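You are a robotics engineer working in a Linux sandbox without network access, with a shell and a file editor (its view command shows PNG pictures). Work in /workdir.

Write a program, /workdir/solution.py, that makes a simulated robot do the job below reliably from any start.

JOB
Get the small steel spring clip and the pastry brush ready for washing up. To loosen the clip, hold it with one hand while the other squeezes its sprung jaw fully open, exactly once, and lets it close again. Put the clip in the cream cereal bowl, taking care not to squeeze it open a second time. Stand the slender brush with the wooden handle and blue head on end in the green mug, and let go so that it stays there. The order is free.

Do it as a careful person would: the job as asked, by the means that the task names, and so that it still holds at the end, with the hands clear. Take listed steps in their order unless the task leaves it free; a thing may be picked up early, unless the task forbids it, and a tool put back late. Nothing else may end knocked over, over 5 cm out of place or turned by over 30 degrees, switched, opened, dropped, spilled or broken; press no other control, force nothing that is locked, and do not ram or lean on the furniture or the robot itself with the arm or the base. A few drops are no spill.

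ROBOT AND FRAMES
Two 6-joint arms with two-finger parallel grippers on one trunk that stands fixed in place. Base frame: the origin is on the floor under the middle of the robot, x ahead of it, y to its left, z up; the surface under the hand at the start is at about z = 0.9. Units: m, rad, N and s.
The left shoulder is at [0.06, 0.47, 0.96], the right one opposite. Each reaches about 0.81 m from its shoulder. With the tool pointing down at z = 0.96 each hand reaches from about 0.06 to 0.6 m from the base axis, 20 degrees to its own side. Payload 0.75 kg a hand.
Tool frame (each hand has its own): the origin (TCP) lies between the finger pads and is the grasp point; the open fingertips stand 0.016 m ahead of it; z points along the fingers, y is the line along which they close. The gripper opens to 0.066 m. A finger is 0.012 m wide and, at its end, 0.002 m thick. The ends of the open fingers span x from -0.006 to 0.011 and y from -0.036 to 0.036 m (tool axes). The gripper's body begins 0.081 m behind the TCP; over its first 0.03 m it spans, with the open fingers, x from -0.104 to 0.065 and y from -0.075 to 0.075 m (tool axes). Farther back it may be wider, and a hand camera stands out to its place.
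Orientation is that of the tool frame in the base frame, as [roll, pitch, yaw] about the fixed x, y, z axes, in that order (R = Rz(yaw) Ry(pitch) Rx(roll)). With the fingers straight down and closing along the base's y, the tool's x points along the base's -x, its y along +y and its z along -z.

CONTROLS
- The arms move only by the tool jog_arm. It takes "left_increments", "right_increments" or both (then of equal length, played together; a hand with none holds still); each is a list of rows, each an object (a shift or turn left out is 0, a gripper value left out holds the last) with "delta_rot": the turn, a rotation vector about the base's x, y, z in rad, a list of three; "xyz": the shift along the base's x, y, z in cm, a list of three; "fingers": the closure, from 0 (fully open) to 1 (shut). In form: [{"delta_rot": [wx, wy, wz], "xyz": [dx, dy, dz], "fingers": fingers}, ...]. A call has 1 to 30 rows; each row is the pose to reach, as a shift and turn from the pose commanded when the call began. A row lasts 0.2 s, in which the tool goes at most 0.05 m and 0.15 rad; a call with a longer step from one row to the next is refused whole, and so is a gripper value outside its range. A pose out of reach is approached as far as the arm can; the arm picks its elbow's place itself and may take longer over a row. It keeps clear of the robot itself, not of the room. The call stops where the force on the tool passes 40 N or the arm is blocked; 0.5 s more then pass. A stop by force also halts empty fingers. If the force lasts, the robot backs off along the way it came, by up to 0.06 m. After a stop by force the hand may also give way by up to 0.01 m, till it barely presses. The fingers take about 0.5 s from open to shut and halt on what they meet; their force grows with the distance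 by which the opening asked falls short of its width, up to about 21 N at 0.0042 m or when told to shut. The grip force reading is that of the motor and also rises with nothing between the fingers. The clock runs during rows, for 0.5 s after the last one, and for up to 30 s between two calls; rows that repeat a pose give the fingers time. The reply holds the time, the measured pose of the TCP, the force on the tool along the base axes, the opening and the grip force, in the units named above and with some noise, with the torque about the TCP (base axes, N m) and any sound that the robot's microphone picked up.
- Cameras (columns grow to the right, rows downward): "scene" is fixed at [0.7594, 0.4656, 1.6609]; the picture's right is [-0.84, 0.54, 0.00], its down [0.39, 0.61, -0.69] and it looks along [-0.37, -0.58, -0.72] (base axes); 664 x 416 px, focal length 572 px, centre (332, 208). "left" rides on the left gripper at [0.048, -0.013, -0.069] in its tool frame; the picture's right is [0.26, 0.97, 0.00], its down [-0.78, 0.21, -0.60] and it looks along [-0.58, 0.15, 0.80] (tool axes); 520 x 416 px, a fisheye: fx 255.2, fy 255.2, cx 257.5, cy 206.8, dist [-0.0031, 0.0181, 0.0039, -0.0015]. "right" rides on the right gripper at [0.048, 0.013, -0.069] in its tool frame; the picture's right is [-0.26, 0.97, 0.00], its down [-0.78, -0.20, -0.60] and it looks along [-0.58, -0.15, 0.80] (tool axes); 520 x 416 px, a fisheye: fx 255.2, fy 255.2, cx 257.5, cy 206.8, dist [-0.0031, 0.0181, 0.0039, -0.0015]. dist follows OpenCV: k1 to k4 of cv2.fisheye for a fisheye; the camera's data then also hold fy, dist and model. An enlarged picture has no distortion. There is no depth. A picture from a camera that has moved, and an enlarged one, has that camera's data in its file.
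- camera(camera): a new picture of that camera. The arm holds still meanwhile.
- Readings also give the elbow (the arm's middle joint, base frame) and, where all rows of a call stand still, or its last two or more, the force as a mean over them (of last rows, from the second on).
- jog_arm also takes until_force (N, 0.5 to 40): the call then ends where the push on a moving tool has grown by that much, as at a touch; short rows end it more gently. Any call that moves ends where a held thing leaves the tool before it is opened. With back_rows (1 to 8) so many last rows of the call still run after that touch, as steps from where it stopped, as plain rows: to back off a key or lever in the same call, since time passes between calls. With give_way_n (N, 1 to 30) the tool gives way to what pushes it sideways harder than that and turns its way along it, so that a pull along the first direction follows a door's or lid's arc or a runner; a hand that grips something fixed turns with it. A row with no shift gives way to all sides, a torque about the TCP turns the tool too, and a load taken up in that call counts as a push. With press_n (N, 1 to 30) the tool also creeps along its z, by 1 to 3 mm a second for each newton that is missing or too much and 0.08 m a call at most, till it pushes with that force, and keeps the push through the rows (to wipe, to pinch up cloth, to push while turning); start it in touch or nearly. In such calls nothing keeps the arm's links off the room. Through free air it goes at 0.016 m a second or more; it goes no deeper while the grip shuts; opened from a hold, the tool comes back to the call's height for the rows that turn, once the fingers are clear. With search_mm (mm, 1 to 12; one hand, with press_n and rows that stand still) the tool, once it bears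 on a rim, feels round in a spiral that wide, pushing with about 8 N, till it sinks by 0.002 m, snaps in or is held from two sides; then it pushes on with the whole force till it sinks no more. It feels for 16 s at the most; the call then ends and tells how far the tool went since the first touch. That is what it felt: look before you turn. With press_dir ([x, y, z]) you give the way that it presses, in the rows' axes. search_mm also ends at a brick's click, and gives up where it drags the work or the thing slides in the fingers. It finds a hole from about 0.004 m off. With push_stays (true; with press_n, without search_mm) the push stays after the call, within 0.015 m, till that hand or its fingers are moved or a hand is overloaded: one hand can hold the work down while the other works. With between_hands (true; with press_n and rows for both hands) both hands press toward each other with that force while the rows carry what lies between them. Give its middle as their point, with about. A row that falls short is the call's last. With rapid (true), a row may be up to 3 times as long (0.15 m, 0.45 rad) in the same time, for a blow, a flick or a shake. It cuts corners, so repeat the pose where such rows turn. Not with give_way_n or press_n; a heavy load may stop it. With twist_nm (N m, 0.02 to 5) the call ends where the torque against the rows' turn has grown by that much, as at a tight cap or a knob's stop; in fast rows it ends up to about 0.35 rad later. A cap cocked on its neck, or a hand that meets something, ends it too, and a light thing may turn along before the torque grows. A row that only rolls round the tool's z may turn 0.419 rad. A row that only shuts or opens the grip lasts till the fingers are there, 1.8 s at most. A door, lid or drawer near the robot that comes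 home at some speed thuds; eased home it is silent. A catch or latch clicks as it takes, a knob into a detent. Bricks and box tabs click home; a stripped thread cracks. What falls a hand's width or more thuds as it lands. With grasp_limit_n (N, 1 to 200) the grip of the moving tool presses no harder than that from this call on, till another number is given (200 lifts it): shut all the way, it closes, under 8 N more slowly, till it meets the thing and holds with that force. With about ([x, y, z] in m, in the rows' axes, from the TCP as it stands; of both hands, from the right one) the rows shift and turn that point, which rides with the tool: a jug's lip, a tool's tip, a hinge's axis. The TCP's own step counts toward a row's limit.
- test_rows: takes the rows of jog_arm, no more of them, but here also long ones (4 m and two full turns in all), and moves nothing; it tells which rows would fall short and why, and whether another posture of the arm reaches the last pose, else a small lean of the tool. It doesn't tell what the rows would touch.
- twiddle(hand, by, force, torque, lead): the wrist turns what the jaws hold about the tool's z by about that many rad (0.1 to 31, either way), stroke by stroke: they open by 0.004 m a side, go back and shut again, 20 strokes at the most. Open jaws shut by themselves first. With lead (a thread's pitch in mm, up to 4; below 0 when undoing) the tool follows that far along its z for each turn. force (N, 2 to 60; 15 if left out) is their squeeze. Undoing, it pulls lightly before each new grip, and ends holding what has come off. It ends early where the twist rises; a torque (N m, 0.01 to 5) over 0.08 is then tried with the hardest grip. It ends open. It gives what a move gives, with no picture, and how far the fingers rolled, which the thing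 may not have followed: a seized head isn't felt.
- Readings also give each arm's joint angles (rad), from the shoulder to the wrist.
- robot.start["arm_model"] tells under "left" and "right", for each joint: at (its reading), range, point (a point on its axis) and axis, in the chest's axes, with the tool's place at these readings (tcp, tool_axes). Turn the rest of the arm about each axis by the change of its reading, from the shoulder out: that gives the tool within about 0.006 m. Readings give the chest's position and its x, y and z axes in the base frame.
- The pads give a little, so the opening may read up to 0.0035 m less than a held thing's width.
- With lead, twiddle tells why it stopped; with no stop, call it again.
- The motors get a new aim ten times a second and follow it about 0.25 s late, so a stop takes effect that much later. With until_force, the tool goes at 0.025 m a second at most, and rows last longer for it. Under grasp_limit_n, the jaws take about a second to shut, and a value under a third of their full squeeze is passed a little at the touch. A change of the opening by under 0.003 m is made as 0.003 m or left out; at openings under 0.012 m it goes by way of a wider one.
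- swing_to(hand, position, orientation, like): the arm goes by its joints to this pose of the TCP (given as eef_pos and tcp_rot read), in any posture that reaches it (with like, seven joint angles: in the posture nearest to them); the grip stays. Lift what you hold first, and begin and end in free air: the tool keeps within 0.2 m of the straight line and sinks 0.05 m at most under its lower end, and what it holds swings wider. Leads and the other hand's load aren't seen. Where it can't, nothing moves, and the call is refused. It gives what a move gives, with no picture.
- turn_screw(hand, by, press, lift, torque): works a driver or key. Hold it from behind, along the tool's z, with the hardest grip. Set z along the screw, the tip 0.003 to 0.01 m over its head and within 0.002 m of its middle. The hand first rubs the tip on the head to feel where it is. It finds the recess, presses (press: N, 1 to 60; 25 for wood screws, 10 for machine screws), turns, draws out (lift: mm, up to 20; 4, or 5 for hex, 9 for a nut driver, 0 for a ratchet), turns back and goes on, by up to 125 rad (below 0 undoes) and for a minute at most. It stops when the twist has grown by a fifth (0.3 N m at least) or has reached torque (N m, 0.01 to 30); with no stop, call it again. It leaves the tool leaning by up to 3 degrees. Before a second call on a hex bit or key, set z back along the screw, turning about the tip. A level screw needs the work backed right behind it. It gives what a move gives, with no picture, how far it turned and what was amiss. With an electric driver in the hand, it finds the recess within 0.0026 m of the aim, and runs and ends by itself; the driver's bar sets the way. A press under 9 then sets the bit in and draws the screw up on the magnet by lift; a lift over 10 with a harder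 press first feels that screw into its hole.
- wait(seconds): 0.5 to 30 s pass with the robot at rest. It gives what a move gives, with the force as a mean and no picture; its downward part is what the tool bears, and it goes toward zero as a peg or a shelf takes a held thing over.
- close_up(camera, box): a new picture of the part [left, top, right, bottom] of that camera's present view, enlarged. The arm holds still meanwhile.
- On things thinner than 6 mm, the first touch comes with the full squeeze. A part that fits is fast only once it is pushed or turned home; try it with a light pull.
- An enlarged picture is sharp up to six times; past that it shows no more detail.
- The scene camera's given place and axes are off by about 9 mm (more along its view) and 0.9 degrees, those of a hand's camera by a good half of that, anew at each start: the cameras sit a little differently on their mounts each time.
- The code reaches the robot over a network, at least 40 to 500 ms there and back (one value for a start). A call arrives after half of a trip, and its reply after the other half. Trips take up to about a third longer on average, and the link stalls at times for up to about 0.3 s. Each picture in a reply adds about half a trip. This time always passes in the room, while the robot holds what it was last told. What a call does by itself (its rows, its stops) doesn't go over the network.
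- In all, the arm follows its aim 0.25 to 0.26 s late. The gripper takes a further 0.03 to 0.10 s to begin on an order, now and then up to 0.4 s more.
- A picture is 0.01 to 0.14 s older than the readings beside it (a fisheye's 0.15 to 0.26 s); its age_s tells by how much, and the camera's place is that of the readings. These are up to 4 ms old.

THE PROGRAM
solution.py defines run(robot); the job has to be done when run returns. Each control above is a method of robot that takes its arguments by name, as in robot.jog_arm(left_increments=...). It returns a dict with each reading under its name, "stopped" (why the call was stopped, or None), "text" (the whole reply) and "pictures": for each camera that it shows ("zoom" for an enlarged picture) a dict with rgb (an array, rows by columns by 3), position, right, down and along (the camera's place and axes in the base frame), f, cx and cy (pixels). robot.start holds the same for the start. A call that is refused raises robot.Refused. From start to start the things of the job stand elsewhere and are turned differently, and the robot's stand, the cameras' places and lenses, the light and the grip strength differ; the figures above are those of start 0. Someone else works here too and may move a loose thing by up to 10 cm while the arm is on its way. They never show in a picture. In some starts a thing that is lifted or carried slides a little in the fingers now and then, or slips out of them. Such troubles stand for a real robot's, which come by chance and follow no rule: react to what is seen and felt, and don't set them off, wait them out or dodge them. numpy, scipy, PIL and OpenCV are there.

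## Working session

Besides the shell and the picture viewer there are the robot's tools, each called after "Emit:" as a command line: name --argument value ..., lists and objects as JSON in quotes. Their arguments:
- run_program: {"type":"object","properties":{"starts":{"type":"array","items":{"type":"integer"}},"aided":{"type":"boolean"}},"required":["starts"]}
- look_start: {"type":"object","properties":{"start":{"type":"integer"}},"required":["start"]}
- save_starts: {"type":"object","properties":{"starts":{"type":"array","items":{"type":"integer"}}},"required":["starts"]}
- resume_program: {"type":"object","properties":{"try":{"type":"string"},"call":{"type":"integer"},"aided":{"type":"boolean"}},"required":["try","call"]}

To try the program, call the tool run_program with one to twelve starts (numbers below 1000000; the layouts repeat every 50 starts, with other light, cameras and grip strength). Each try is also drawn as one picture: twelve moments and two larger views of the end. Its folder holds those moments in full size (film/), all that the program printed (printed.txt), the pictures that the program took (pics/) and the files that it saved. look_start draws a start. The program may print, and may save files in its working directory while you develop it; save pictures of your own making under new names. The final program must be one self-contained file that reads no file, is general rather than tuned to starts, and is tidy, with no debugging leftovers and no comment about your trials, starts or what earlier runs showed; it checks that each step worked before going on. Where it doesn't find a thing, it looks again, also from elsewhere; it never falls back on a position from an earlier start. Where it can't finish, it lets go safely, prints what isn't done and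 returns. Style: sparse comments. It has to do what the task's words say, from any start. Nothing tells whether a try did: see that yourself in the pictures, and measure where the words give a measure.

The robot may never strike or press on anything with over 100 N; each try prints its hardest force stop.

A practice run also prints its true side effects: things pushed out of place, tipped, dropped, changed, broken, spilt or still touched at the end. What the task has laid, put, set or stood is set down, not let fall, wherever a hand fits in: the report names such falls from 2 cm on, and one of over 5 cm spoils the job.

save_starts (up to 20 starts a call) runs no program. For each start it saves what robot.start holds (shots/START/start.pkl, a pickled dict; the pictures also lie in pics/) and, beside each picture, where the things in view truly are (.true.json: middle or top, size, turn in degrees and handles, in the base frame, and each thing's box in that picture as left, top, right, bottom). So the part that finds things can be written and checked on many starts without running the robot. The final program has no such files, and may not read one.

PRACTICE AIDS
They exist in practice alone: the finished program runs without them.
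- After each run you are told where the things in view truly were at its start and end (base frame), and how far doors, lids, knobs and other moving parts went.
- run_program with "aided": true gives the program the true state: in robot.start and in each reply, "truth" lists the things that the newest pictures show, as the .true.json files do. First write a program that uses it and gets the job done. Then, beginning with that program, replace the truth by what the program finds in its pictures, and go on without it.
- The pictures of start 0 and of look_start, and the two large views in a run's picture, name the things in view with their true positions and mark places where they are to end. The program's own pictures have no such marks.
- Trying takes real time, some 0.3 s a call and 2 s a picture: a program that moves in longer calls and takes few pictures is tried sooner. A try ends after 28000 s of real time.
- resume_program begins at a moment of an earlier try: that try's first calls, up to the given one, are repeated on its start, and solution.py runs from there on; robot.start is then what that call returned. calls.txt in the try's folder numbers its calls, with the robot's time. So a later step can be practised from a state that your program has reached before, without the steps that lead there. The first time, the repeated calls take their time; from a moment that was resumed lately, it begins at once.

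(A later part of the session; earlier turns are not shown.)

```bash
cd /workdir; sed -n 620,1085p solution.py
```

```text
    def __init__(self, robot):
        self.robot, self.lens = robot, View(robot.start["pictures"]["scene"])

    def view_of(self, picture):
        view = View(picture)
        view.camera = self.lens.camera
        return view

    def look(self):
        return self.view_of(self.robot.camera(camera="scene")["pictures"]["scene"])

    def zoom(self, points, margin):
        part = frame(self.lens, points, margin)
        return self.view_of(self.robot.close_up(camera="scene", box=part)["pictures"]["zoom"])

# ---------------------------------------------------------- seeing the clip
# The clip's frame, as it rests lever up: origin under the coil, x toward the hook, z up.

WIRE = 0.00078
COIL = np.array([0.0, 0.0, 0.0089])
HOOK = np.array([0.0585, 0.0, 0.0085])
JAW_TRAVEL = np.radians(44)
CLIP_BODY = np.array([[-2, 5.7, 4.4], [-20, 5.8, 0.7], [-19.7, -5.6, 0.7], [7.6, -4.2, 6.1], [61.4, -5.6, 13.7],
                      [63.6, -5.6, 12.4], [64.1, -5.6, 9], [63.2, -5.5, 6.5], [54.5, -5.3, 2.5], [50.6, -4.1, 1.2],
                      [48.4, -0.3, 0.4], [50.3, 3.6, 1.1], [54.3, 5.1, 2.5], [63.2, 5.5, 6.6], [64, 5.6, 9.5],
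                      [63.4, 5.6, 12.6], [61.4, 5.6, 14], [4.3, -1.3, 5.6]]) / 1000
CLIP_LEVER = np.array([[-21.5, 5.9, 3.9], [-21.3, -5.6, 3.3], [9.4, 4.4, 40.8], [11.3, -1, 41.9],
                       [9.6, -7.6, 38.6], [-4.4, 4.1, 12.5]]) / 1000
CLIP_CORNERS = np.r_[CLIP_BODY, CLIP_LEVER]
RESTS = [np.eye(3), rx(1.511), rx(-1.611), ry(-0.864) @ rx(2.94)]  # lever up, on either side, and on the lever
COIL_TURNS = 0.004 * np.array([[np.cos(16 * t), t, np.sin(16 * t)] for t in np.linspace(-1, 1, 150)])


def clip_wire(step, opened=0.0, upto=1.0):
    """Points along the wire up to some x, their directions and their part: 0 jaw, 1 stem, 2 hook, 3 lever."""
    points, tangents, parts = [], [], []
    for line in (CLIP_BODY, (CLIP_LEVER - COIL) @ ry(opened).T + COIL):
        for a, b in zip(line, line[1:]):
            count = max(1, round(np.linalg.norm(b - a) / step))
            for t in (np.arange(count) + 0.5) / count:
                points.append(a + t * (b - a))
                tangents.append(unit(b - a))
                parts.append(np.digitize(points[-1][0], [0.0, 0.047]) if line is CLIP_BODY else 3)
    kept = np.array(points)[:, 0] < upto
    return np.array(points)[kept], np.array(tangents)[kept], np.array(parts)[kept]


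def wire_response(view, points, tangents, reach):
    """How much the picture looks like a wire, at offsets across each model point."""
    uv, scale = view.project(points), view.scale(points.mean(0))
    nearness = view.scale(points)[:, None] / scale
    t = view.project(points + 0.001 * tangents) - uv
    usable = view.sees(points) & (np.linalg.norm(t / nearness, axis=1) > 0.0003 * scale)
    t = unit(t)
    n = np.c_[-t[:, 1], t[:, 0]]
    half = round(2 * (WIRE * scale + 0.8))
    s = 0.5 * np.arange(-int(2 * reach) - 3 * half, int(2 * reach) + 3 * half + 1)
    at = (uv[:, None] + (n * nearness)[:, None] * s[None, :, None]).astype(np.float32)
    along = (max(1.5, 0.0008 * scale) * t[:, None]).astype(np.float32)
    g = sum(cv2.remap(view.slopes(), at + k * along, None, cv2.INTER_LINEAR) for k in (-1, 0, 1)) / 3
    g = (g[..., 0] * n[:, :1] + g[..., 1] * n[:, 1:]).astype(np.float32)
    busy = np.tanh(cv2.dilate(np.abs(g), np.ones((1, 3))))
    inner = cv2.blur(busy, (2 * half + 1, 1))
    outer = (cv2.blur(busy, (4 * half + 1, 1)) * (4 * half + 1) - inner * (2 * half + 1)) / (2 * half)
    window = np.ones((1, 2 * half + 1))
    two_sided = np.tanh(1.5 * np.minimum(cv2.dilate(g, window), cv2.dilate(-g, window)).clip(0))
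    response = cv2.GaussianBlur((inner - 0.6 * outer) * two_sided, (5, 1), 1.0)[:, 3 * half:-3 * half]
    return n / nearness, s[3 * half:-3 * half], response * usable[:, None], usable


def coil_match(view, T):
    """How much busier the picture is on the coil than around it."""
    inside, beside = (apply(T, COIL + k * COIL_TURNS) for k in (1.0, 2.0))
    if view.sees(inside).mean() < 0.7:
        return np.nan
    inside, beside = (np.tanh(0.7 * np.linalg.norm(sample(view.slopes(), view.project(p)), axis=1))
                      for p in (inside, beside))
    return inside.mean() - np.quantile(beside, 0.3)


def clip_score(view, T, wire):
    """The match of the whole clip; its worst part in view counts extra."""
    points, tangents, parts = wire
    *_, response, usable = wire_response(view, apply(T, points), tangents @ T[:3, :3].T, 1.0)
    if usable.mean() < 0.25:
        return 0.0
    values, coil = response.max(1), coil_match(view, T)
    each = [values[usable & (parts == k)].mean() for k in range(4) if np.sum(usable & (parts == k)) > 7]
    score = 0.5 * values[usable].mean() + 0.4 * np.nanmin(each + [coil + 0.15]) + 0.1 * np.nan_to_num(coil, nan=min(each))
    return score * min(1.0, 0.4 + view.sees(apply(T, points)).mean())


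def fit_clip(view, T, wire, freedom):
    def match(T, reach):
        points = apply(T, wire[0])
        return (points,) + wire_response(view, points, wire[1] @ T[:3, :3].T, reach)[:3]

    T = settle(view, T, match, HOOK, (0.003, 0.002, 0.002, 0.0015, 0.001), freedom)
    return T, clip_score(view, T, wire)


def stroke(direction, half):
    kernel = np.zeros((2 * half + 1, 2 * half + 1), np.uint8)
    ends = np.round(half + half * np.array([direction, -direction])).astype(int).tolist()
    return cv2.line(kernel, ends[0], ends[1], 1)


def line_maps(view, scale):
    """Thin lines in eight directions, spread by the search's tolerance."""
    maps = []
    for angle in np.arange(8) * np.pi / 8:
        t = np.array([np.cos(angle), np.sin(angle)], np.float32)
        n = np.array([-t[1], t[0]])
        along = stroke(t, max(3, int(0.0015 * scale))).astype(np.float32)
        g = cv2.filter2D(view.slopes() @ n, -1, along / along.sum())
        across = stroke(n, round(WIRE * scale + 1.1))
        maps.append(np.tanh(1.3 * np.minimum(cv2.dilate(g, across), cv2.dilate(-g, across)).clip(0)) * view.free)
    maps = np.array(maps)
    r = max(1, round(0.0014 * scale))
    disc = cv2.getStructuringElement(cv2.MORPH_ELLIPSE, (2 * r + 1, 2 * r + 1))
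    spread = [cv2.GaussianBlur(cv2.dilate(m, disc), (0, 0), 0.6 * r) for m in (maps - 0.6 * np.roll(maps, 4, 0)).clip(0)]
    spread = np.array([m - 0.7 * cv2.blur(m, (14 * r + 1, 14 * r + 1)) for m in spread])
    return np.pad(spread[:, 1:-1, 1:-1], ((0, 0), (1, 1), (1, 1))), cv2.GaussianBlur(maps.mean(0), (0, 0), 0.002 * scale)


def search_clip(view, turns, places, keep, turn=0.05, upto=1.0):
    """The best match among these orientations with the coil at these places: pose, score."""
    places = places[view.sees(places)]
    if not len(places):
        return None, 0.0
    scale = float(np.median(view.scale(places)))
    maps, busy = line_maps(view, scale)
    wide = 2 * int(0.008 * scale) + 1
    busy = busy * (busy > 0.6 * cv2.dilate(busy, np.ones((wide, wide))))
    places = places[np.argsort(-sample(busy, view.project(places)))[:1500]]
    points, tangents, _ = clip_wire(0.006, upto=upto)
    axes = view.camera[:3, :3]
    origins = ((places - view.camera[:3, 3]) @ axes).astype(np.float32)
    scores = []
    for R in turns:
        local, d = ((points - COIL) @ R.T @ axes).astype(np.float32), (tangents @ R.T @ axes).astype(np.float32)
        z = np.maximum(origins[:, None, 2] + local[:, 2], 0.01)
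        x, y = (origins[:, None, 0] + local[:, 0]) / z, (origins[:, None, 1] + local[:, 1]) / z
        way = np.rint(np.arctan2(d[:, 1] - y * d[:, 2], d[:, 0] - x * d[:, 2]) * (8 / np.pi)).astype(int) & 7
        col = np.clip(view.f * x + float(view.centre[0] + 0.5), 0, view.width - 1).astype(int)
        row = np.clip(view.f * y + float(view.centre[1] + 0.5), 0, view.height - 1).astype(int)
        scores.append(maps[way, row, col].mean(1))
    scores, wire, found = np.array(scores), clip_wire(0.0015, upto=upto), []
    for _ in range(keep):
        i, j = np.unravel_index(np.argmax(scores), scores.shape)
        alike = np.einsum("nij,ij->n", turns, turns[i]) > 1 + 2 * np.cos(0.2)
        scores[np.ix_(alike, np.linalg.norm(places - places[j], axis=1) < 0.005)] = -1
        found.append(fit_clip(view, through(turns[i], COIL, places[j]), wire, leeway(turn, 0.02)))
    return polish_clip(view, best_of(found)[0], wire, turn)


def polish_clip(view, T, wire, turn, depth=0.04):
    """Refits from other distances and pitches, which one picture tells apart least."""
    if T is None:
        return None, 0.0
    ray = apply(T, HOOK) - view.camera[:3, 3]
    starts = [shifted(T @ through(ry(pitch), HOOK, HOOK), further * ray)
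              for pitch in (-0.12, -0.06, 0, 0.06, 0.12) for further in np.arange(-depth, depth + 0.01, 0.04)]
    return best_of(fit_clip(view, start, wire, leeway(turn, 0.02)) for start in starts)


def tangles(view):
    """Places on the counter with lines of many directions in plain surroundings, the clearest first."""
    g = view.slopes() / np.sqrt(1 + np.sum(view.slopes() ** 2, 2, keepdims=True))
    xx, yy, xy = (cv2.GaussianBlur(g[..., i] * g[..., j], (0, 0), 2.0) for i, j in ((0, 0), (1, 1), (0, 1)))
    uv = view.project(GRID + 0.01 * UP)
    free = sample(cv2.erode(view.free, np.ones((7, 7))), uv)
    spots = (cv2.GaussianBlur(sample(xx + yy - np.hypot(xx - yy, 2 * xy), uv) * free, (0, 0), 2)
             - 0.8 * cv2.GaussianBlur(sample(xx + yy, uv) * free, (0, 0), 12))
    within = (np.abs(GRID[..., 0] - 0.46) < 0.28) & (np.abs(GRID[..., 1]) < 0.6)
    return peaks(spots * within, 21, 0.0)


def find_clip(view, floor=TABLE):
    """The clip at rest, anywhere in an enlarged picture: pose, score."""
    step = max(2, int(0.0016 * view.scale(view.on_plane([view.width / 2, view.height / 2], floor))))
    uv = np.mgrid[0:view.width:step, 0:view.height:step].reshape(2, -1).T
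    places = np.concatenate([view.on_plane(uv, floor + height) for height in (0.003, 0.017)])
    turns = np.array([rz(a) @ rest for rest in RESTS + [ry(0.17)] for a in np.radians(np.arange(0, 360, 4))])
    return search_clip(view, turns, places, 10)


def track_clip(view, T, shift, swing, axis, turn=0.05, upto=1.0):
    """The clip near an expected pose, shifted or swung about an axis: pose, score."""
    coil = apply(T, COIL)
    places = lattice(view, coil, shift, 0.0015, np.linspace(-shift, shift, 2 * int(shift / 0.006) + 1))
    turns = np.array([rot(k * axis) @ T[:3, :3] for k in np.linspace(-swing, swing, 2 * int(swing / 0.05) + 1)])
    return best_of([polish_clip(view, T, clip_wire(0.0015, upto=upto), turn),
                    search_clip(view, turns, places, 8, turn, upto)])


def track_held_clip(view, grip):
    """The clip between the pads, where it swings easily but hardly slides: its pose in the tool frame, score."""
    def fit(T, turn, slide):
        start = through(rot(turn) @ T[:3, :3], pinched, apply(T, pinched) + slide)
        T, score = fit_clip(view, start, wire, leeway([0.015, 0.05, 0.02], [0.001, 0.0003, 0.001]))
        return T, score - 4 * np.linalg.norm(apply(T - grip, pinched)) - 0.15 * gap(T, grip)[1]

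    wire, pinched = clip_wire(0.0015), apply(inv(grip), TIP / 2)
    swings = np.linspace(-0.6, 0.6, 17)
    found = [fit(grip, [0, swing, yaw], 0) for swing in swings for yaw in np.linspace(-0.14, 0.14, 5)]
    found += [fit(grip, [0, swing, 0], slide * grip[:3, 0]) for swing in swings for slide in (-0.006, 0.006, 0.012)]
    for _ in range(60):
        found.append(fit(best_of(found)[0], *RANDOM.normal(0, [[0.03, 0.05, 0.02], [0.002, 0.0005, 0.003]])))
    return best_of(found)


def track_jaw(view, T):
    """The clip between the squeezing fingers: its pose, the share of its travel that the jaw has gone, score."""
    found = []
    for share in np.linspace(0, 1, 7):
        wire = clip_wire(0.0015, share * JAW_TRAVEL)
        for pitch in (-0.16, -0.08, 0, 0.08, 0.16):
            fitted, score = fit_clip(view, T @ through(ry(pitch), HOOK, HOOK), wire, leeway(0.012, 0.02))
            found.append((fitted, share, score))
    return max(found, key=lambda f: f[2])


# ------------------------------------------- seeing the bowl, the mug and the brush
# A vessel's frame stands under its middle. The brush's lies at the bristles' end, x pointing out, y across.

CREAM, GREEN, BLUE, WOOD = range(4)
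BOWL = np.array([[33, 0], [33, 5], [46, 12], [57, 23], [66, 36], [72, 51], [75, 66.5]]) / 1000  # radius, height
MUG = np.array([[34, 0], [37.5, 3], [38.1, 8], [39.2, 94]]) / 1000
BRUSH = np.array([[-197, 8.8, 3.7], [-160, 8.2, 3.7], [-120, 8.3, 3.7], [-90, 9.8, 3.7], [-61, 12.9, 3.7],
                  [-60, 17.3, 5.5], [0, 17.8, 4.5]]) / 1000  # place, half width, half thickness


def silhouette(profile, eye, count):
    """Evenly spread points of a convex vessel's outline, and their outward normals."""
    cloud = np.concatenate([ring(r, z, np.arange(72) * np.pi / 36) for r, z in profile])
    along = unit(cloud.mean(0) - eye)
    across = unit(np.cross(along, [1.0, 0.01, 0.0]))
    flat = (cloud - eye) @ np.c_[across, np.cross(along, across)] / ((cloud - eye) @ along)[:, None]
    hull = cv2.convexHull(np.float32(1000 * flat), returnPoints=False)[:, 0]
    hull = np.r_[hull, hull[0]]
    run = np.r_[0, np.cumsum(np.linalg.norm(np.diff(flat[hull], axis=0), axis=1))]
    at = np.arange(count) * run[-1] / count
    points = np.stack([np.interp(at, run, c) for c in cloud[hull].T], 1)
    out = unit(np.cross(np.roll(points, 1, 0) - np.roll(points, -1, 0), points - eye))
    return points, out * np.sign(np.sum(out * (points - cloud.mean(0))))


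def bowl_outline(eye):
    return silhouette(BOWL, eye, 72) + (np.full(72, CREAM),)


def mug_outline(eye):
    points, out = silhouette(MUG, eye, 64)
    side = points[:, 2] < MUG[-1, 1] - 0.003
    lip = ring(0.0375, 0.095, heading(eye) + np.linspace(-1.25, 1.25, 22))
    inward = unit(np.cross(np.cross(UP, lip), lip - eye))
    return np.r_[points[side], lip], np.r_[out[side], inward], np.full(side.sum() + len(lip), GREEN)


def brush_outline(eye):
    x = np.tile(np.r_[np.arange(-0.192, -0.064, 0.008), np.arange(-0.054, -0.006, 0.007)], 2)
    axis = x[:, None] * [1.0, 0, 0]
    out = unit(np.cross([1.0, 0, 0], eye - axis)) * np.repeat([1, -1], len(x) // 2)[:, None]
    half = np.stack([0 * x] + [np.interp(x, BRUSH[:, 0], BRUSH[:, k]) for k in (1, 2)], 1)
    points = axis + np.tanh(6 * out) * (half - 0.0035).clip(0) + 0.0035 * out
    facing, t = np.sign(eye), np.linspace(-1, 1, 7)[:, None]
    edge_on = abs(eye[1]) > 3 * abs(eye[2])
    row = t * [0, 0, 0.0035] + facing * [0, 0.017, 0] if edge_on else t * [0, 0.012, 0] + facing * [0, 0, 0.004]
    cap = ring(1.0, 0.0, np.pi + np.linspace(-0.9, 0.9, 9) * abs(unit(eye)[2]))
    points = np.r_[points, [-0.0015, 0, 0] - facing[0] * row, [-0.0595, 0, 0] + row[1:-1:2], [-0.1975, 0, 0] + 0.0085 * cap]
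    out = np.r_[out, [[1.0, 0, 0]] * 7, [[-1.0, 0, 0]] * 3, cap]
    return points, out, np.where(points[:, 0] > -0.061, BLUE, WOOD)


def around(chart, radius):
    """For each cell of the counter, a chart's values on a circle about it."""
    shifts = np.rint(ring(radius / CELL, 0, np.arange(24) * np.pi / 12)[:, :2]).astype(int)
    return np.array([np.roll(chart, shift, (0, 1)) for shift in shifts])


class Solid:
    """A thing known by its outline, inside which a tint is stronger than outside."""

    def __init__(self, outline, tint, anchor, radii, bounds, sure):
        self.outline, self.tint, self.anchor, self.radii = outline, tint, np.array(anchor), radii
        self.bounds, self.sure = bounds, sure

    def headings(self, view, place):
        """The orientations worth trying: for the brush, those that have wood behind the head."""
        if self.tint != BLUE:
            return [np.eye(3)]
        angles = np.radians(np.arange(0, 360, 3))
        along = place - np.linspace(0.04, 0.15, 12)[:, None, None] * ring(1, 0, angles)
        wood = sample(view.tints(), view.project(along), cv2.BORDER_REPLICATE)[..., WOOD].mean(0)
        return [rz(a) for a in angles[np.argsort(ndimage.uniform_filter1d(wood, 13, mode="wrap") - wood)[:10]]]

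    def edges(self, view, T, reach):
        points, out, tints = self.outline(apply(inv(T), view.camera[:3, 3]))
        points, out = apply(T, points), out @ T[:3, :3].T
        uv, n = view.project(points), normals(view, points, unit(np.cross(out, points - view.camera[:3, 3])))
        s = np.arange(-int(2 * reach) - 4, int(2 * reach) + 5) / 2
        values = sample(view.tints(), uv[:, None] + n[:, None] * s[None, :, None], cv2.BORDER_REPLICATE)
        values = values[np.arange(len(uv)), :, tints]
        if WOOD in tints:  # the hanging hole looks more wooden than the handle
            values[tints == WOOD] = values[tints == WOOD].clip(max=np.median(np.quantile(values[tints == WOOD], 0.8, 1)))
        step = sum(values[:, 4 - k:len(s) - 4 - k] - values[:, 4 + k:len(s) - 4 + k] for k in (2, 3, 4)) / 3
        return points, n, s[4:-4], step * view.sees(points)[:, None], tints

    def fit(self, view, T, tilt=0.03):
        """The pose pulled onto the picture, and the share of the outline that agrees."""
        T = settle(view, T, lambda T, reach: self.edges(view, T, reach)[:4], self.bounds.mean(0),
                   (0.008, 0.005, 0.003, 0.002, 0.0015), leeway([tilt, tilt, 0.15], 0.03))
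        points, _, s, step, tints = self.edges(view, T, 5)
        close = np.abs(s[np.argmax(step, 1)]) <= 1.3 + 0.0004 * view.scale(points)
        agree, seen = np.tanh(2 * step.max(1).clip(0)) * close, view.sees(points)
        shares = [agree[tints == k].sum() / np.sum(0.3 + 0.7 * seen[tints == k])
                  for k in np.unique(tints) if seen[tints == k].mean() > 0.2] or [0.0]
        return T, 0.7 * min(shares) + 0.3 * max(shares)

    def search(self, view, turns, place, shift, deep, tilt=0.03, anchor=None):
        """The best match among these orientations with the anchor near a place."""
        anchor = self.anchor if anchor is None else anchor
        places, best = lattice(view, place, shift, 0.005, [-deep, 0, deep]), (-9, None)
        for R in turns:
            points, out, tints = self.outline((view.camera[:3, 3] - place) @ R + anchor)
            uv = [view.project(places[:, None] + (points + d * out - anchor) @ R.T) for d in (-0.004, 0.005)]
            step = np.subtract(*[sample(view.tints(), u)[:, np.arange(len(tints)), tints] for u in uv])
            scores = (np.tanh(step) * sample(view.free, uv[0]) * sample(view.free, uv[1])).mean(1)
            if scores.max() > best[0]:
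                best = scores.max(), through(R, anchor, places[np.argmax(scores)])
        return self.fit(view, best[1], tilt)

    def find(self, view):
        """The thing at rest on the counter, anywhere in the picture: pose, score."""
        uv, image, (inner, outer) = view.project(GRID + self.anchor[2] * UP), view.tints()[..., self.tint], self.radii
        free, tint = sample(view.free, uv), sample(image, uv) / (1 if self.tint == CREAM else 3)
        seen, cues = around(free, inner) * around(free, outer), [np.tanh(around(tint, inner) - around(tint, outer))]
        if self.tint == CREAM:  # on a glaring counter only the rim stands out
            edge = np.tanh(sample(cv2.morphologyEx(image, cv2.MORPH_GRADIENT, np.ones((5, 5))), uv))
            cues.append(around(edge, BOWL[-1, 0]) - (around(edge, inner) + around(edge, outer)) / 2)
        places = np.concatenate([peaks(cv2.GaussianBlur((cue * seen).mean(0), (0, 0), 1.0), 9, 0.15)[:5] for cue in cues])
        found = [self.search(view, self.headings(view, place), place, 0.4 * outer, 0.025)
                 for place in places + self.anchor[2] * UP]
        return best_of((T, score) for T, score in found if abs(T[2, 3] - TABLE) < 0.07 and self.shown(view, T) > 0.5)

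    def shown(self, view, T):
        return view.sees(apply(T, self.outline(apply(inv(T), view.camera[:3, 3]))[0])).mean()

    def locate(self, view, expected):
        """The thing where it is expected, else nearby if beyond doubt: pose (or None), score."""
        found, middle = [], self.bounds.mean(0)
        if expected is not None and self.shown(view, expected) > 0.2:
            turns = [rz(a) @ expected[:3, :3] for a in ((-0.1, -0.05, 0, 0.05, 0.1) if self.tint == BLUE else [0])]
            found = [self.fit(view, expected), self.search(view, turns, apply(expected, self.anchor), 0.025, 0.015)]
            found = [(T, score) for T, score in found if score > 0.28 + 0.27 * self.shown(view, T)]
        if best_of(found)[1] < self.sure:
            T, score = self.find(view)
            jump = None if T is None or expected is None else np.linalg.norm(apply(T - expected, middle))
            if score > self.sure and (jump is None or jump < 0.17):
                return T, score
            if self.tint == CREAM and score > 0.58 and jump is not None and jump < 0.125:  # no like thing fits that close
                found.append((T, score))
        return best_of(found)


SOLIDS = {
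    "bowl": Solid(bowl_outline, CREAM, [0, 0, 0.062], (0.064, 0.088), ring(0.075, 0.06, np.arange(8) * np.pi / 4), 0.72),
    "mug": Solid(mug_outline, GREEN, [0, 0, 0.025], (0.015, 0.075), box([-0.03, -0.03, 0], [0.03, 0.03, 0.095]), 0.7),
    "brush": Solid(brush_outline, BLUE, [-0.03, 0, 0], (0.01, 0.04), box([-0.206, -0.015, 0], [0, 0.015, 0]), 0.72)}


def track_held_brush(view, grip):
    """The brush between the pads, where it may have swung and slid: its pose in the tool frame, score."""
    def search(slide):
        T, score = SOLIDS["brush"].search(view, turns, apply(grip, pinched), 0, 0.003, 0.01, pinched + [slide, 0, 0])
        return T, score - 10 * np.linalg.norm(apply(inv(T) @ grip, pinched)[1:])

    pinched = apply(inv(grip), TIP / 2) * [1, 0, 0]
    turns = [ry(swing) @ grip[:3, :3] @ rz(yaw) for swing in np.linspace(-1.2, 1.2, 61) for yaw in (-0.04, 0, 0.04)]
    return best_of(map(search, np.linspace(-0.048, 0.018, 12)))


# ---------------------------------------------------------------- the room

def trace(corners):
    return np.concatenate([np.linspace(a, b, int(np.hypot(*np.subtract(b, a)) / 3) + 2)
                           for a, b in zip(corners, corners[1:])]) / 1000


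# The middle of each vessel's wall, as radius and height; the mug's handle may be on any side.
WALLS = {"bowl": trace([(0, 6), (33, 6.5), (45, 13.5), (55.5, 24.3), (64, 37), (70, 51.6), (73, 66)]),
         "mug": trace([(0, 93), (37, 93), (42, 83), (64, 83), (76, 68), (72, 42), (37, 15), (37, 0)])}
BODIES = {"clip": np.array([[*p, 0.001 + 0.15 * max(0, p[2] - 0.015)] for p in [*clip_wire(0.012)[0], *CLIP_CORNERS]]),
          "brush": np.array([[x, 0, 0, 0.007] for x in np.arange(-0.2, -0.06, 0.01)]
                            + [[x, y, 0, 0.006] for x in np.arange(-0.055, 0, 0.01) for y in (-0.012, 0.012)])}
GRIPS = {"clip": HOOK, "brush": np.array([-0.145, 0.0, 0.0])}
STEMS = {"clip": unit([1.0, 0.0, 0.147]), "brush": unit([-1.0, 0.0, 0.0])}  # toward the end that is gripped
CLUTTER = TABLE + 0.115  # above the crockery


def grip_height(name, T):
    return 0.005 if name == "brush" else np.max((HOOK - CLIP_CORNERS) @ T[2, :3]) + 0.0004


def at_rest(name, T):
    """A seen pose, set level."""
    if name in WALLS:
        R, point = np.eye(3), WALLS[name][:, 1].max() * UP
    else:
        rests = RESTS if name == "clip" else [np.eye(3), rx(np.pi)]
        R, point = rz(heading(T[:3, 0])) @ max(rests, key=lambda rest: rest[2] @ T[2, :3]), GRIPS[name]
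    return through(R, point, apply(T, point))


def seated(name, grip):
    """A thing's pose in the tool frame once the pads have squared and centred it."""
    core, faces = apply(inv(grip), TIP) * [1, 0, 0] + GRIPS[name] * UP, [[0, 1, 0], np.cross(STEMS[name], [0, 1, 0])]
    axis = max(faces @ grip[:3, :3].T, key=lambda face: abs(face[1]))
    return through(rot(np.cross(axis, [0, np.sign(axis[1]), 0])) @ grip[:3, :3], core, apply(grip, core) * [1, 0, 1])


def headroom(spheres):
    """How far parts stay above the crockery, which is taller toward the wall, and ahead of the robot's mast."""
    above = spheres[:, 2] - CLUTTER - 0.5 * (spheres[:, 0] - 0.62).clip(0)
    return np.min(np.minimum(above, np.hypot(spheres[:, 0], spheres[:, 1]) - 0.1) - spheres[:, 3])


def apart(a, b):
    return np.min(cdist(a[:, :3], b[:, :3]) - a[:, 3:] - b[:, 3])


class Room:
    """Where the things of the job were last seen, and where the counter was seen to be bare."""

    def __init__(self):
        self.things = {}
        self.bare = np.zeros(GRID.shape[:2], bool)
        self.space = self.unknown = np.zeros(GRID.shape[:2])

    def chart(self, view):
        uv = view.project(GRID)
        seen = (sample(view.free, uv) > 0.99) & (view.scale(GRID) > 450)
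        near = seen & (np.abs(GRID[..., 0] - 0.4) < 0.12) & (np.abs(GRID[..., 1]) < 0.35)
        if near.sum() < 500:
            return
        tints = sample(view.tints(), uv)
        edges = sample(cv2.dilate(np.linalg.norm(view.slopes(), axis=2), np.ones((3, 3))), uv)
        plain = seen & (edges < 1.0) & (np.abs(tints - np.median(tints[near], 0)) < [3.0, 0.9, 0.7, 1.1]).all(2)
        labels, count = ndimage.label(ndimage.binary_opening(plain, iterations=2))
        sizes = np.bincount(labels[near], minlength=count + 1)
        self.bare |= (labels > 0) & (sizes[labels] > 250)
        self.refresh()

    def refresh(self):
        self.space = CELL * ndimage.distance_transform_edt(ndimage.binary_closing(self.bare))
        low = self.bare | ((np.cumsum(self.bare, 0) == 0) & (GRID[..., 0] < 0.35))
        for name in set(BODIES) & set(self.things):
            spots = apply(self.things[name], BODIES[name][::3, :3])
            low |= cdist(GRID.reshape(-1, 3)[:, :2], spots[:, :2]).min(1).reshape(low.shape) < 0.035
        self.unknown = ndimage.uniform_filter(ndimage.binary_dilation(
            ndimage.binary_opening(~low, iterations=4), iterations=4).astype(float), 5)

    @staticmethod
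    def read(chart, points):
        cells = np.rint((np.asarray(points)[..., :2] - GRID[0, 0, :2]) / CELL).astype(int)
```

```bash
cd /workdir; sed -n 1085,1365p solution.py
```

```text
        cells = np.rint((np.asarray(points)[..., :2] - GRID[0, 0, :2]) / CELL).astype(int)
        return chart[tuple(np.clip(cells, 0, np.array(chart.shape) - 1).T)]

    def clearance(self, spheres, ignore=()):
        """The least distance from parts to the known things."""
        least = 1.0
        for name, T in self.things.items():
            if name in ignore:
                continue
            if name in WALLS:
                d = spheres[:, :3] - T[:3, 3]
                distance = cdist(np.c_[np.hypot(d[:, 0], d[:, 1]), d[:, 2]], WALLS[name]).min(1)
                least = min(least, np.min(distance - spheres[:, 3]) - 0.0025)
            else:
                least = min(least, apart(spheres, placed(T, BODIES[name])))
        return least

    def risk(self, spheres):
        """How deep the bulky parts dip to where unknown things may stand."""
        bulky = spheres[spheres[:, 3] > 0.012]
        return np.max((CLUTTER - bulky[:, 2] + bulky[:, 3]).clip(0) * self.read(self.unknown, bulky))


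# ---------------------------------------------------------------- planning

GAPE = {"clip": 0.030, "brush": 0.040}  # the fingers' opening around each thing
CLIP_MIDDLE = np.array([0.016, 0.0, 0.012])
MUG_FLOOR, OVER_MUG = 0.015, 0.125


def short(value, wanted):
    return max(0.0, wanted - value)


def strain(q):
    """How awkward a posture is."""
    return 0.1 * abs(q[3]) + short(q[4], 0.6) + short(q[2], 0.8) + short(2.8, abs(q[5])) + short(2.0, q[4])


def bearing(arm, place):
    return heading(place - arm.kin.shoulder)


def hover(arm, T, load=None, spare=0.6):
    """A pose above the crockery with a straight way down to T, or None."""
    parts = placed(T, hand_spheres(0.04) if load is None else np.r_[hand_spheres(0.04), load])
    rise = max(0.02, 0.006 - headroom(parts))
    for slant in (0.0, 0.25, 0.5, 0.75):
        above = shifted(T, rise * (UP - slant * rz(bearing(arm, T[:3, 3]))[:, 0]))
        if arm.kin.inverse(above, spare) is not None and arm.line(T, above, spare, 0.05):
            return above
    return None


def route(room, arm, goal):
    """Joint waypoints that keep above the crockery and clear of the other arm, or None."""
    other = arm.other.spheres(arm.other.q)

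    def margins(q):
        parts = arm.spheres(q)
        return np.array([headroom(parts), apart(parts, other), room.clearance(parts), 0.8 - parts[:, 0].max(),
                         parts[-1, 0] - 0.3 if arm.load else 1.0])

    def clear(a, b):
        steps = RANDOM.permutation(np.linspace(a, b, int(np.abs(b - a).max() / 0.08) + 3)[1:])
        return all(arm.kin.allows(q, -0.3) and np.all(margins(q) > needed) for q in steps)

    needed = np.min([[0.025, 0.06, 0.04, 0.0, 0.02], margins(arm.q), margins(goal)], 0) - [0.004, 0.005, 0.004, 0.01, 0.02]
    if clear(arm.q, goal):
        return [goal]
    for spread in np.linspace(0.05, 1.0, 400):
        shares = np.sort(np.array([[0.25], [0.75]]) + spread * RANDOM.normal(0, 0.4, (2, 6)), 0).clip(0, 1)
        noise = RANDOM.normal([0, -0.3, 0, 0, 0, 0], [0.3, 0.3, 0.4, 0.2, 0.4, 0.1], (2, 6))
        path = [arm.q, *(arm.q + shares * (goal - arm.q) + spread * noise), goal]
        if all(clear(a, b) for a, b in zip(path, path[1:])):
            return path[1:]
    return None


def plan_view(arm, points, distance, dip, swing=0.0, postures=()):
    """A pose whose camera has these points in view, looking down by about dip and across the arm by about swing.
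    It leaves room for further postures of the other arm."""
    target, other = points.mean(0), np.concatenate([arm.other.spheres(q) for q in [arm.other.q, *postures]])
    window, aside = arm.window(), 0.5 * bool(arm.load)

    def tool(x):
        sight = arm.mount[:3, :3] @ unit([aside * np.sign(x[4]), -0.35 - 0.3 * aside, 1])
        F = rz(bearing(arm, target) + x[0]) @ ry(np.pi / 2 + x[1]) @ rz(x[2])
        return through(F @ rot(np.arccos(sight[2]) * unit(np.cross(sight, UP))), arm.mount[:3, 3], target - x[3] * F[:, 2])

    def cost(x):
        T = tool(x)
        q = arm.kin.inverse(T)
        if q is None:
            return np.inf
        parts = arm.spheres(q)
        if headroom(parts) < 0.005 or apart(parts, other) < 0.06:
            return np.inf
        return (3 * (1 - window.sees(apply(inv(T), points)).mean()) + 0.5 * abs(x[0] - swing) + abs(x[1] - dip)
                + 5 * abs(x[3] - distance) + 0.5 * strain(q) + 0.1 * np.abs(q - arm.q).max())

    x, _ = cheapest(cost, [-1.3, max(0.15, dip - 0.7), -3, 0.8 * distance, -1], [1.3, dip + 0.4, 3, 1.8 * distance, 1], 500)
    return None if x is None else tool(x)


def grasp_pose(name, lying, pitch, roll=0.0, yaw=0.0, along=0.0, flipped=False):
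    """The fingertips at the counter around a thing, so far along from its grip and pitched toward its jaw or head."""
    R = rz(heading(lying[:3, :3] @ STEMS[name]) + yaw) @ rx(roll) @ ry(np.pi + pitch) @ rz(np.pi * flipped)
    depth = (min(grip_height(name, lying), 0.009) - 0.005 * abs(R[2, 0]) - 0.008 * abs(R[2, 1])) / -R[2, 2]
    return through(R, TIP - [0, 0, depth + 0.002 * (name == "brush")], apply(lying, GRIPS[name] + [along, 0, 0]))


def grasp_cost(room, arm, name, T, spare=1.3):
    q = arm.kin.inverse(T, spare)
    above = None if q is None else hover(arm, T, spare=spare / 2)
    if above is None:
        return np.inf
    parts = arm.spheres(q, GAPE[name])
    bulky = parts[parts[:, 3] > 0.012]
    clearance = min(room.clearance(parts + np.r_[s * (above - T)[:3, 3], 0], [name]) for s in (0, 0.25, 0.5))
    if clearance < 0.007 * (spare - 1) or np.min(bulky[:, 2] - bulky[:, 3]) < TABLE + 0.022:
        return np.inf
    return 0.5 * strain(q) + 60 * short(clearance, 0.018) + 15 * room.risk(parts)


def plan_clip_grasp(room, arm, makeshift=False):
    """The tool's pose on the hook, leaning away from the lever (or None), and its cost.
    A makeshift grasp only serves to move the clip, and may be on the coil."""
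    lying = room.things["clip"]

    def tool(x):
        along = -HOOK[0] if makeshift and x[3] > 0 and lying[2, 2] > 0.7 else -0.0075 * abs(lying[2, 1])
        return grasp_pose("clip", lying, *x[:3], along, makeshift and x[4] > 0)

    def cost(x):
        return grasp_cost(room, arm, "clip", tool(x), spare) + np.abs(x[:3] - [pitch, 0, 0]) @ [1, 2, 2.5]

    pitch, roll, yaw, spare = (0.0, 0.4, 0.35, 0.8) if makeshift else (0.4, 0.25, 0.2, 1.3)
    x, least = cheapest(cost, [-0.6 if makeshift else 0.12, -roll, -yaw, -1, -1], [0.62, roll, yaw, 1, 1])
    return (None if x is None else tool(x)), least


def plan_drop(room, arm, grip):
    """The pose that holds the clip as low in the bowl as the hand allows, or None, and its cost."""
    bowl, load = room.things["bowl"][:3, 3], placed(grip, BODIES["clip"])
    window, rim, least = arm.window(), bowl + ring(*BOWL[-1], np.arange(40) * np.pi / 20), [np.inf]

    def tool(x):
        R = rz(bearing(arm, bowl)) @ rx(x[0]) @ ry(np.pi - x[1]) @ rz(x[2])
        return through(R, apply(grip, CLIP_MIDDLE), bowl + x[3:])

    def cost(x):
        T = tool(x)
        q = arm.kin.inverse(T)
        if q is None:
            return np.inf
        parts, clip, upward = arm.spheres(q, 0.026), placed(T, load), (T @ grip)[2]
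        value = (100 * x[5] + 20 * np.hypot(x[3], x[4]) + 0.4 * strain(q) + 8 * room.risk(parts)
                 + 2 * short(max(abs(upward[1]), upward[2]), 0.3)  # so that it lies down instead of standing on its lever
                 + 300 * short(0.062, np.linalg.norm(clip[:, :2] - bowl[:2], axis=1).max())
                 + 600 * short(room.clearance(clip, ["clip"]), 0.004) + 600 * short(room.clearance(parts, ["clip"]), 0.007))
        if value < least[0]:
            above = hover(arm, T, load, 0.4)
            if above is None or min(room.clearance(np.r_[parts, clip] + np.r_[s * (above - T)[:3, 3], 0], ["clip"])
                                    - 0.001 - 0.01 * s for s in (0, 0.15, 0.3, 0.5)) < 0:
                return np.inf
            value += 3 * short(window.sees(apply(inv(above), rim)).mean(), 0.5)
            least[0] = min(least[0], value)
        return value

    found = []
    for _ in range(3):
        least[0] = np.inf
        found.append(cheapest(cost, [-0.7, -0.4, -3.1, -0.035, -0.035, 0.014], [0.7, 1.35, 3.1, 0.035, 0.035, 0.062],
                              500, 500))
    x, value = min(found, key=lambda f: f[1])
    return (None if x is None else tool(x)), value


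def pinch(share, side, slack=0.0):
    """The squeezing hand in the clip's frame, one pad on the lever's tip and one under the stem, and its opening."""
    slope = np.radians(8.5 + 24 * (1 - share))
    across, along = np.array([-np.sin(slope), 0, np.cos(slope)]), np.array([np.cos(slope), 0, np.sin(slope)])
    stem, tip = np.array([0.036, -0.001, 0.0093]), ry(share * JAW_TRAVEL) @ (CLIP_LEVER[3] - COIL) + COIL
    width = (tip - stem) @ across + WIRE
    y, z = side * across, np.cos(0.26) * np.array([0, side, 0]) + np.sin(0.26) * along
    middle = stem - 0.0087 * along + (width / 2 + slack) * across
    return through(np.c_[np.cross(y, z), y, z], TIP - [0, 0, 0.014], middle), width


def pinch_room(grip, side):
    """The distance that the squeezing hand keeps from the holding one."""
    holding = placed(inv(grip), hand_spheres(0.012))
    return min(apart(holding, placed(T, hand_spheres(round(width + extra, 3))))
               for (T, width), extra in ((pinch(0, side), 0.014), (pinch(0.5, side), 0), (pinch(1, side), 0)))


def plan_meeting(room, holder):
    """Where to hold the clip for the other hand, and the side that hand comes from; or None."""
    squeezer, found = holder.other, []

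    def clip(x):
        R = rz(bearing(holder, x[3:]) + x[0]) @ ry(np.pi - x[1]) @ rz(x[2])
        return pose(R @ holder.grip[:3, :3], x[3:])

    for side in (1, -1):
        if pinch_room(holder.grip, side) < 0.002 or holder.grip[0, 0] > 0:  # cramped, or hidden from the holding hand
            continue
        pinches = [pinch(0, side)[0] @ pose(p=[0, 0, -0.08]), pinch(0, side)[0], pinch(1, side)[0]]

        def cost(x):
            C = clip(x)
            held = holder.kin.inverse(C @ inv(holder.grip))
            qs = [None] if held is None else [squeezer.kin.inverse(C @ T, 3) for T in pinches]
            if any(q is None for q in qs) or np.ptp(qs, axis=0).max() > 1.0:
                return np.inf
            if min(headroom(holder.spheres(held)), *[headroom(squeezer.spheres(q, 0.06)) - 0.01 for q in qs]) < 0:
                return np.inf
            return (0.5 * strain(held) + max(map(strain, qs)) + 2 * short(2.5, np.abs(qs)[:, 5].max()) + 4 * x[5]
                    + 8 * short(room.read(room.space, x[3:]), 0.1) + 0.05 * np.abs(held - holder.q).max())

        x, value = cheapest(cost, [-1.5, -0.5, -3.1, 0.3, -0.2, 1.02], [1.5, 1.5, 3.1, 0.45, 0.2, 1.2], 1500, 300)
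        if x is not None:
            found.append((value, clip(x), side))
    return min(found, key=lambda f: f[0])[1:] if found else None


def plan_lay(room, arm, name, grip, takers):
    """A pose that lays a held thing on bare counter, where one of these arms can take it well; or None."""
    body, rest = BODIES[name], at_rest(name, pose(ry(np.pi)) @ grip)

    def lying(x):
        return through(rz(x[2]) @ rest[:3, :3], GRIPS[name], np.r_[x[:2], arm.floor + grip_height(name, rest)])

    def tool(x):
        T = lying(x) @ inv(grip)
        T = pose(rot(x[3] * np.cross(UP, T[:3, 2])) @ T[:3, :3], T[:3, 3])
        parts = placed(T, np.r_[hand_spheres(GAPE[name]), placed(grip, body)])
        return shifted(T, short(np.min(parts[:, 2] - parts[:, 3]), arm.floor - 0.003) * UP)

    def cost(x):
        T = lying(x)
        value = (40 * short(room.read(room.space, placed(T, body)).min(), 0.05) + 3 * x[3]
                 + 60 * short(room.clearance(placed(T, body)), 0.05) + grasp_cost(room, arm, name, tool(x)))
        if takers and value < np.inf:
            value += min(grasp_cost(room, taker, name, grasp_pose(name, T, 0.4)) for taker in takers)
        return value

    x, _ = cheapest(cost, [0.3, -0.4, -np.pi, 0], [0.5, 0.4, np.pi, 1], 900, 400)
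    return None if x is None else tool(x)


def stand_pose(room, arm, grip, swing, lean, height):
    """The tool's pose with the brush's end on the mug's axis and its handle leaning away from the hand."""
    mug = room.things["mug"][:3, 3]
    down = grip[:3, 0]
    ahead = unit(UP - down[2] * down)
    R = rz(bearing(arm, mug) + swing) @ ry(lean) @ np.array([ahead, np.cross(-down, ahead), -down])
    return through(R, grip[:3, 3], mug + height * UP)


def stand_cost(room, arm, grip, swing, lean):
    low = stand_pose(room, arm, grip, swing, lean, MUG_FLOOR)
    high, back = shifted(low, (OVER_MUG - MUG_FLOOR) * UP), low @ pose(p=[0, 0, -0.07])
    qs = [arm.kin.inverse(T, 1.6) for T in (low, high, back)]
    if any(q is None for q in qs) or np.ptp(qs, axis=0).max() > 1.2:
        return np.inf
    parts = arm.spheres(qs[0], 0.045)
    clearance = room.clearance(parts, ["brush"])
    if clearance < 0.004 or np.min(parts[:, 2] - parts[:, 3]) < TABLE + 0.02:
        return np.inf
    return max(map(strain, qs)) + 60 * short(clearance, 0.025) + 25 * room.risk(parts) + 0.1 * abs(swing) - lean


def plan_stand(room, arm, grip):
    """The swing and lean with which to stand the brush in the mug, or None."""
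    return cheapest(lambda x: stand_cost(room, arm, grip, *x), [-1.4, 0.08], [1.4, 0.24], 150, 60)[0]


def plan_brush_grasp(room, arm, makeshift=False):
    """The tool's pose on the handle, or None, and the cost of that grasp and of standing the brush with it."""
```

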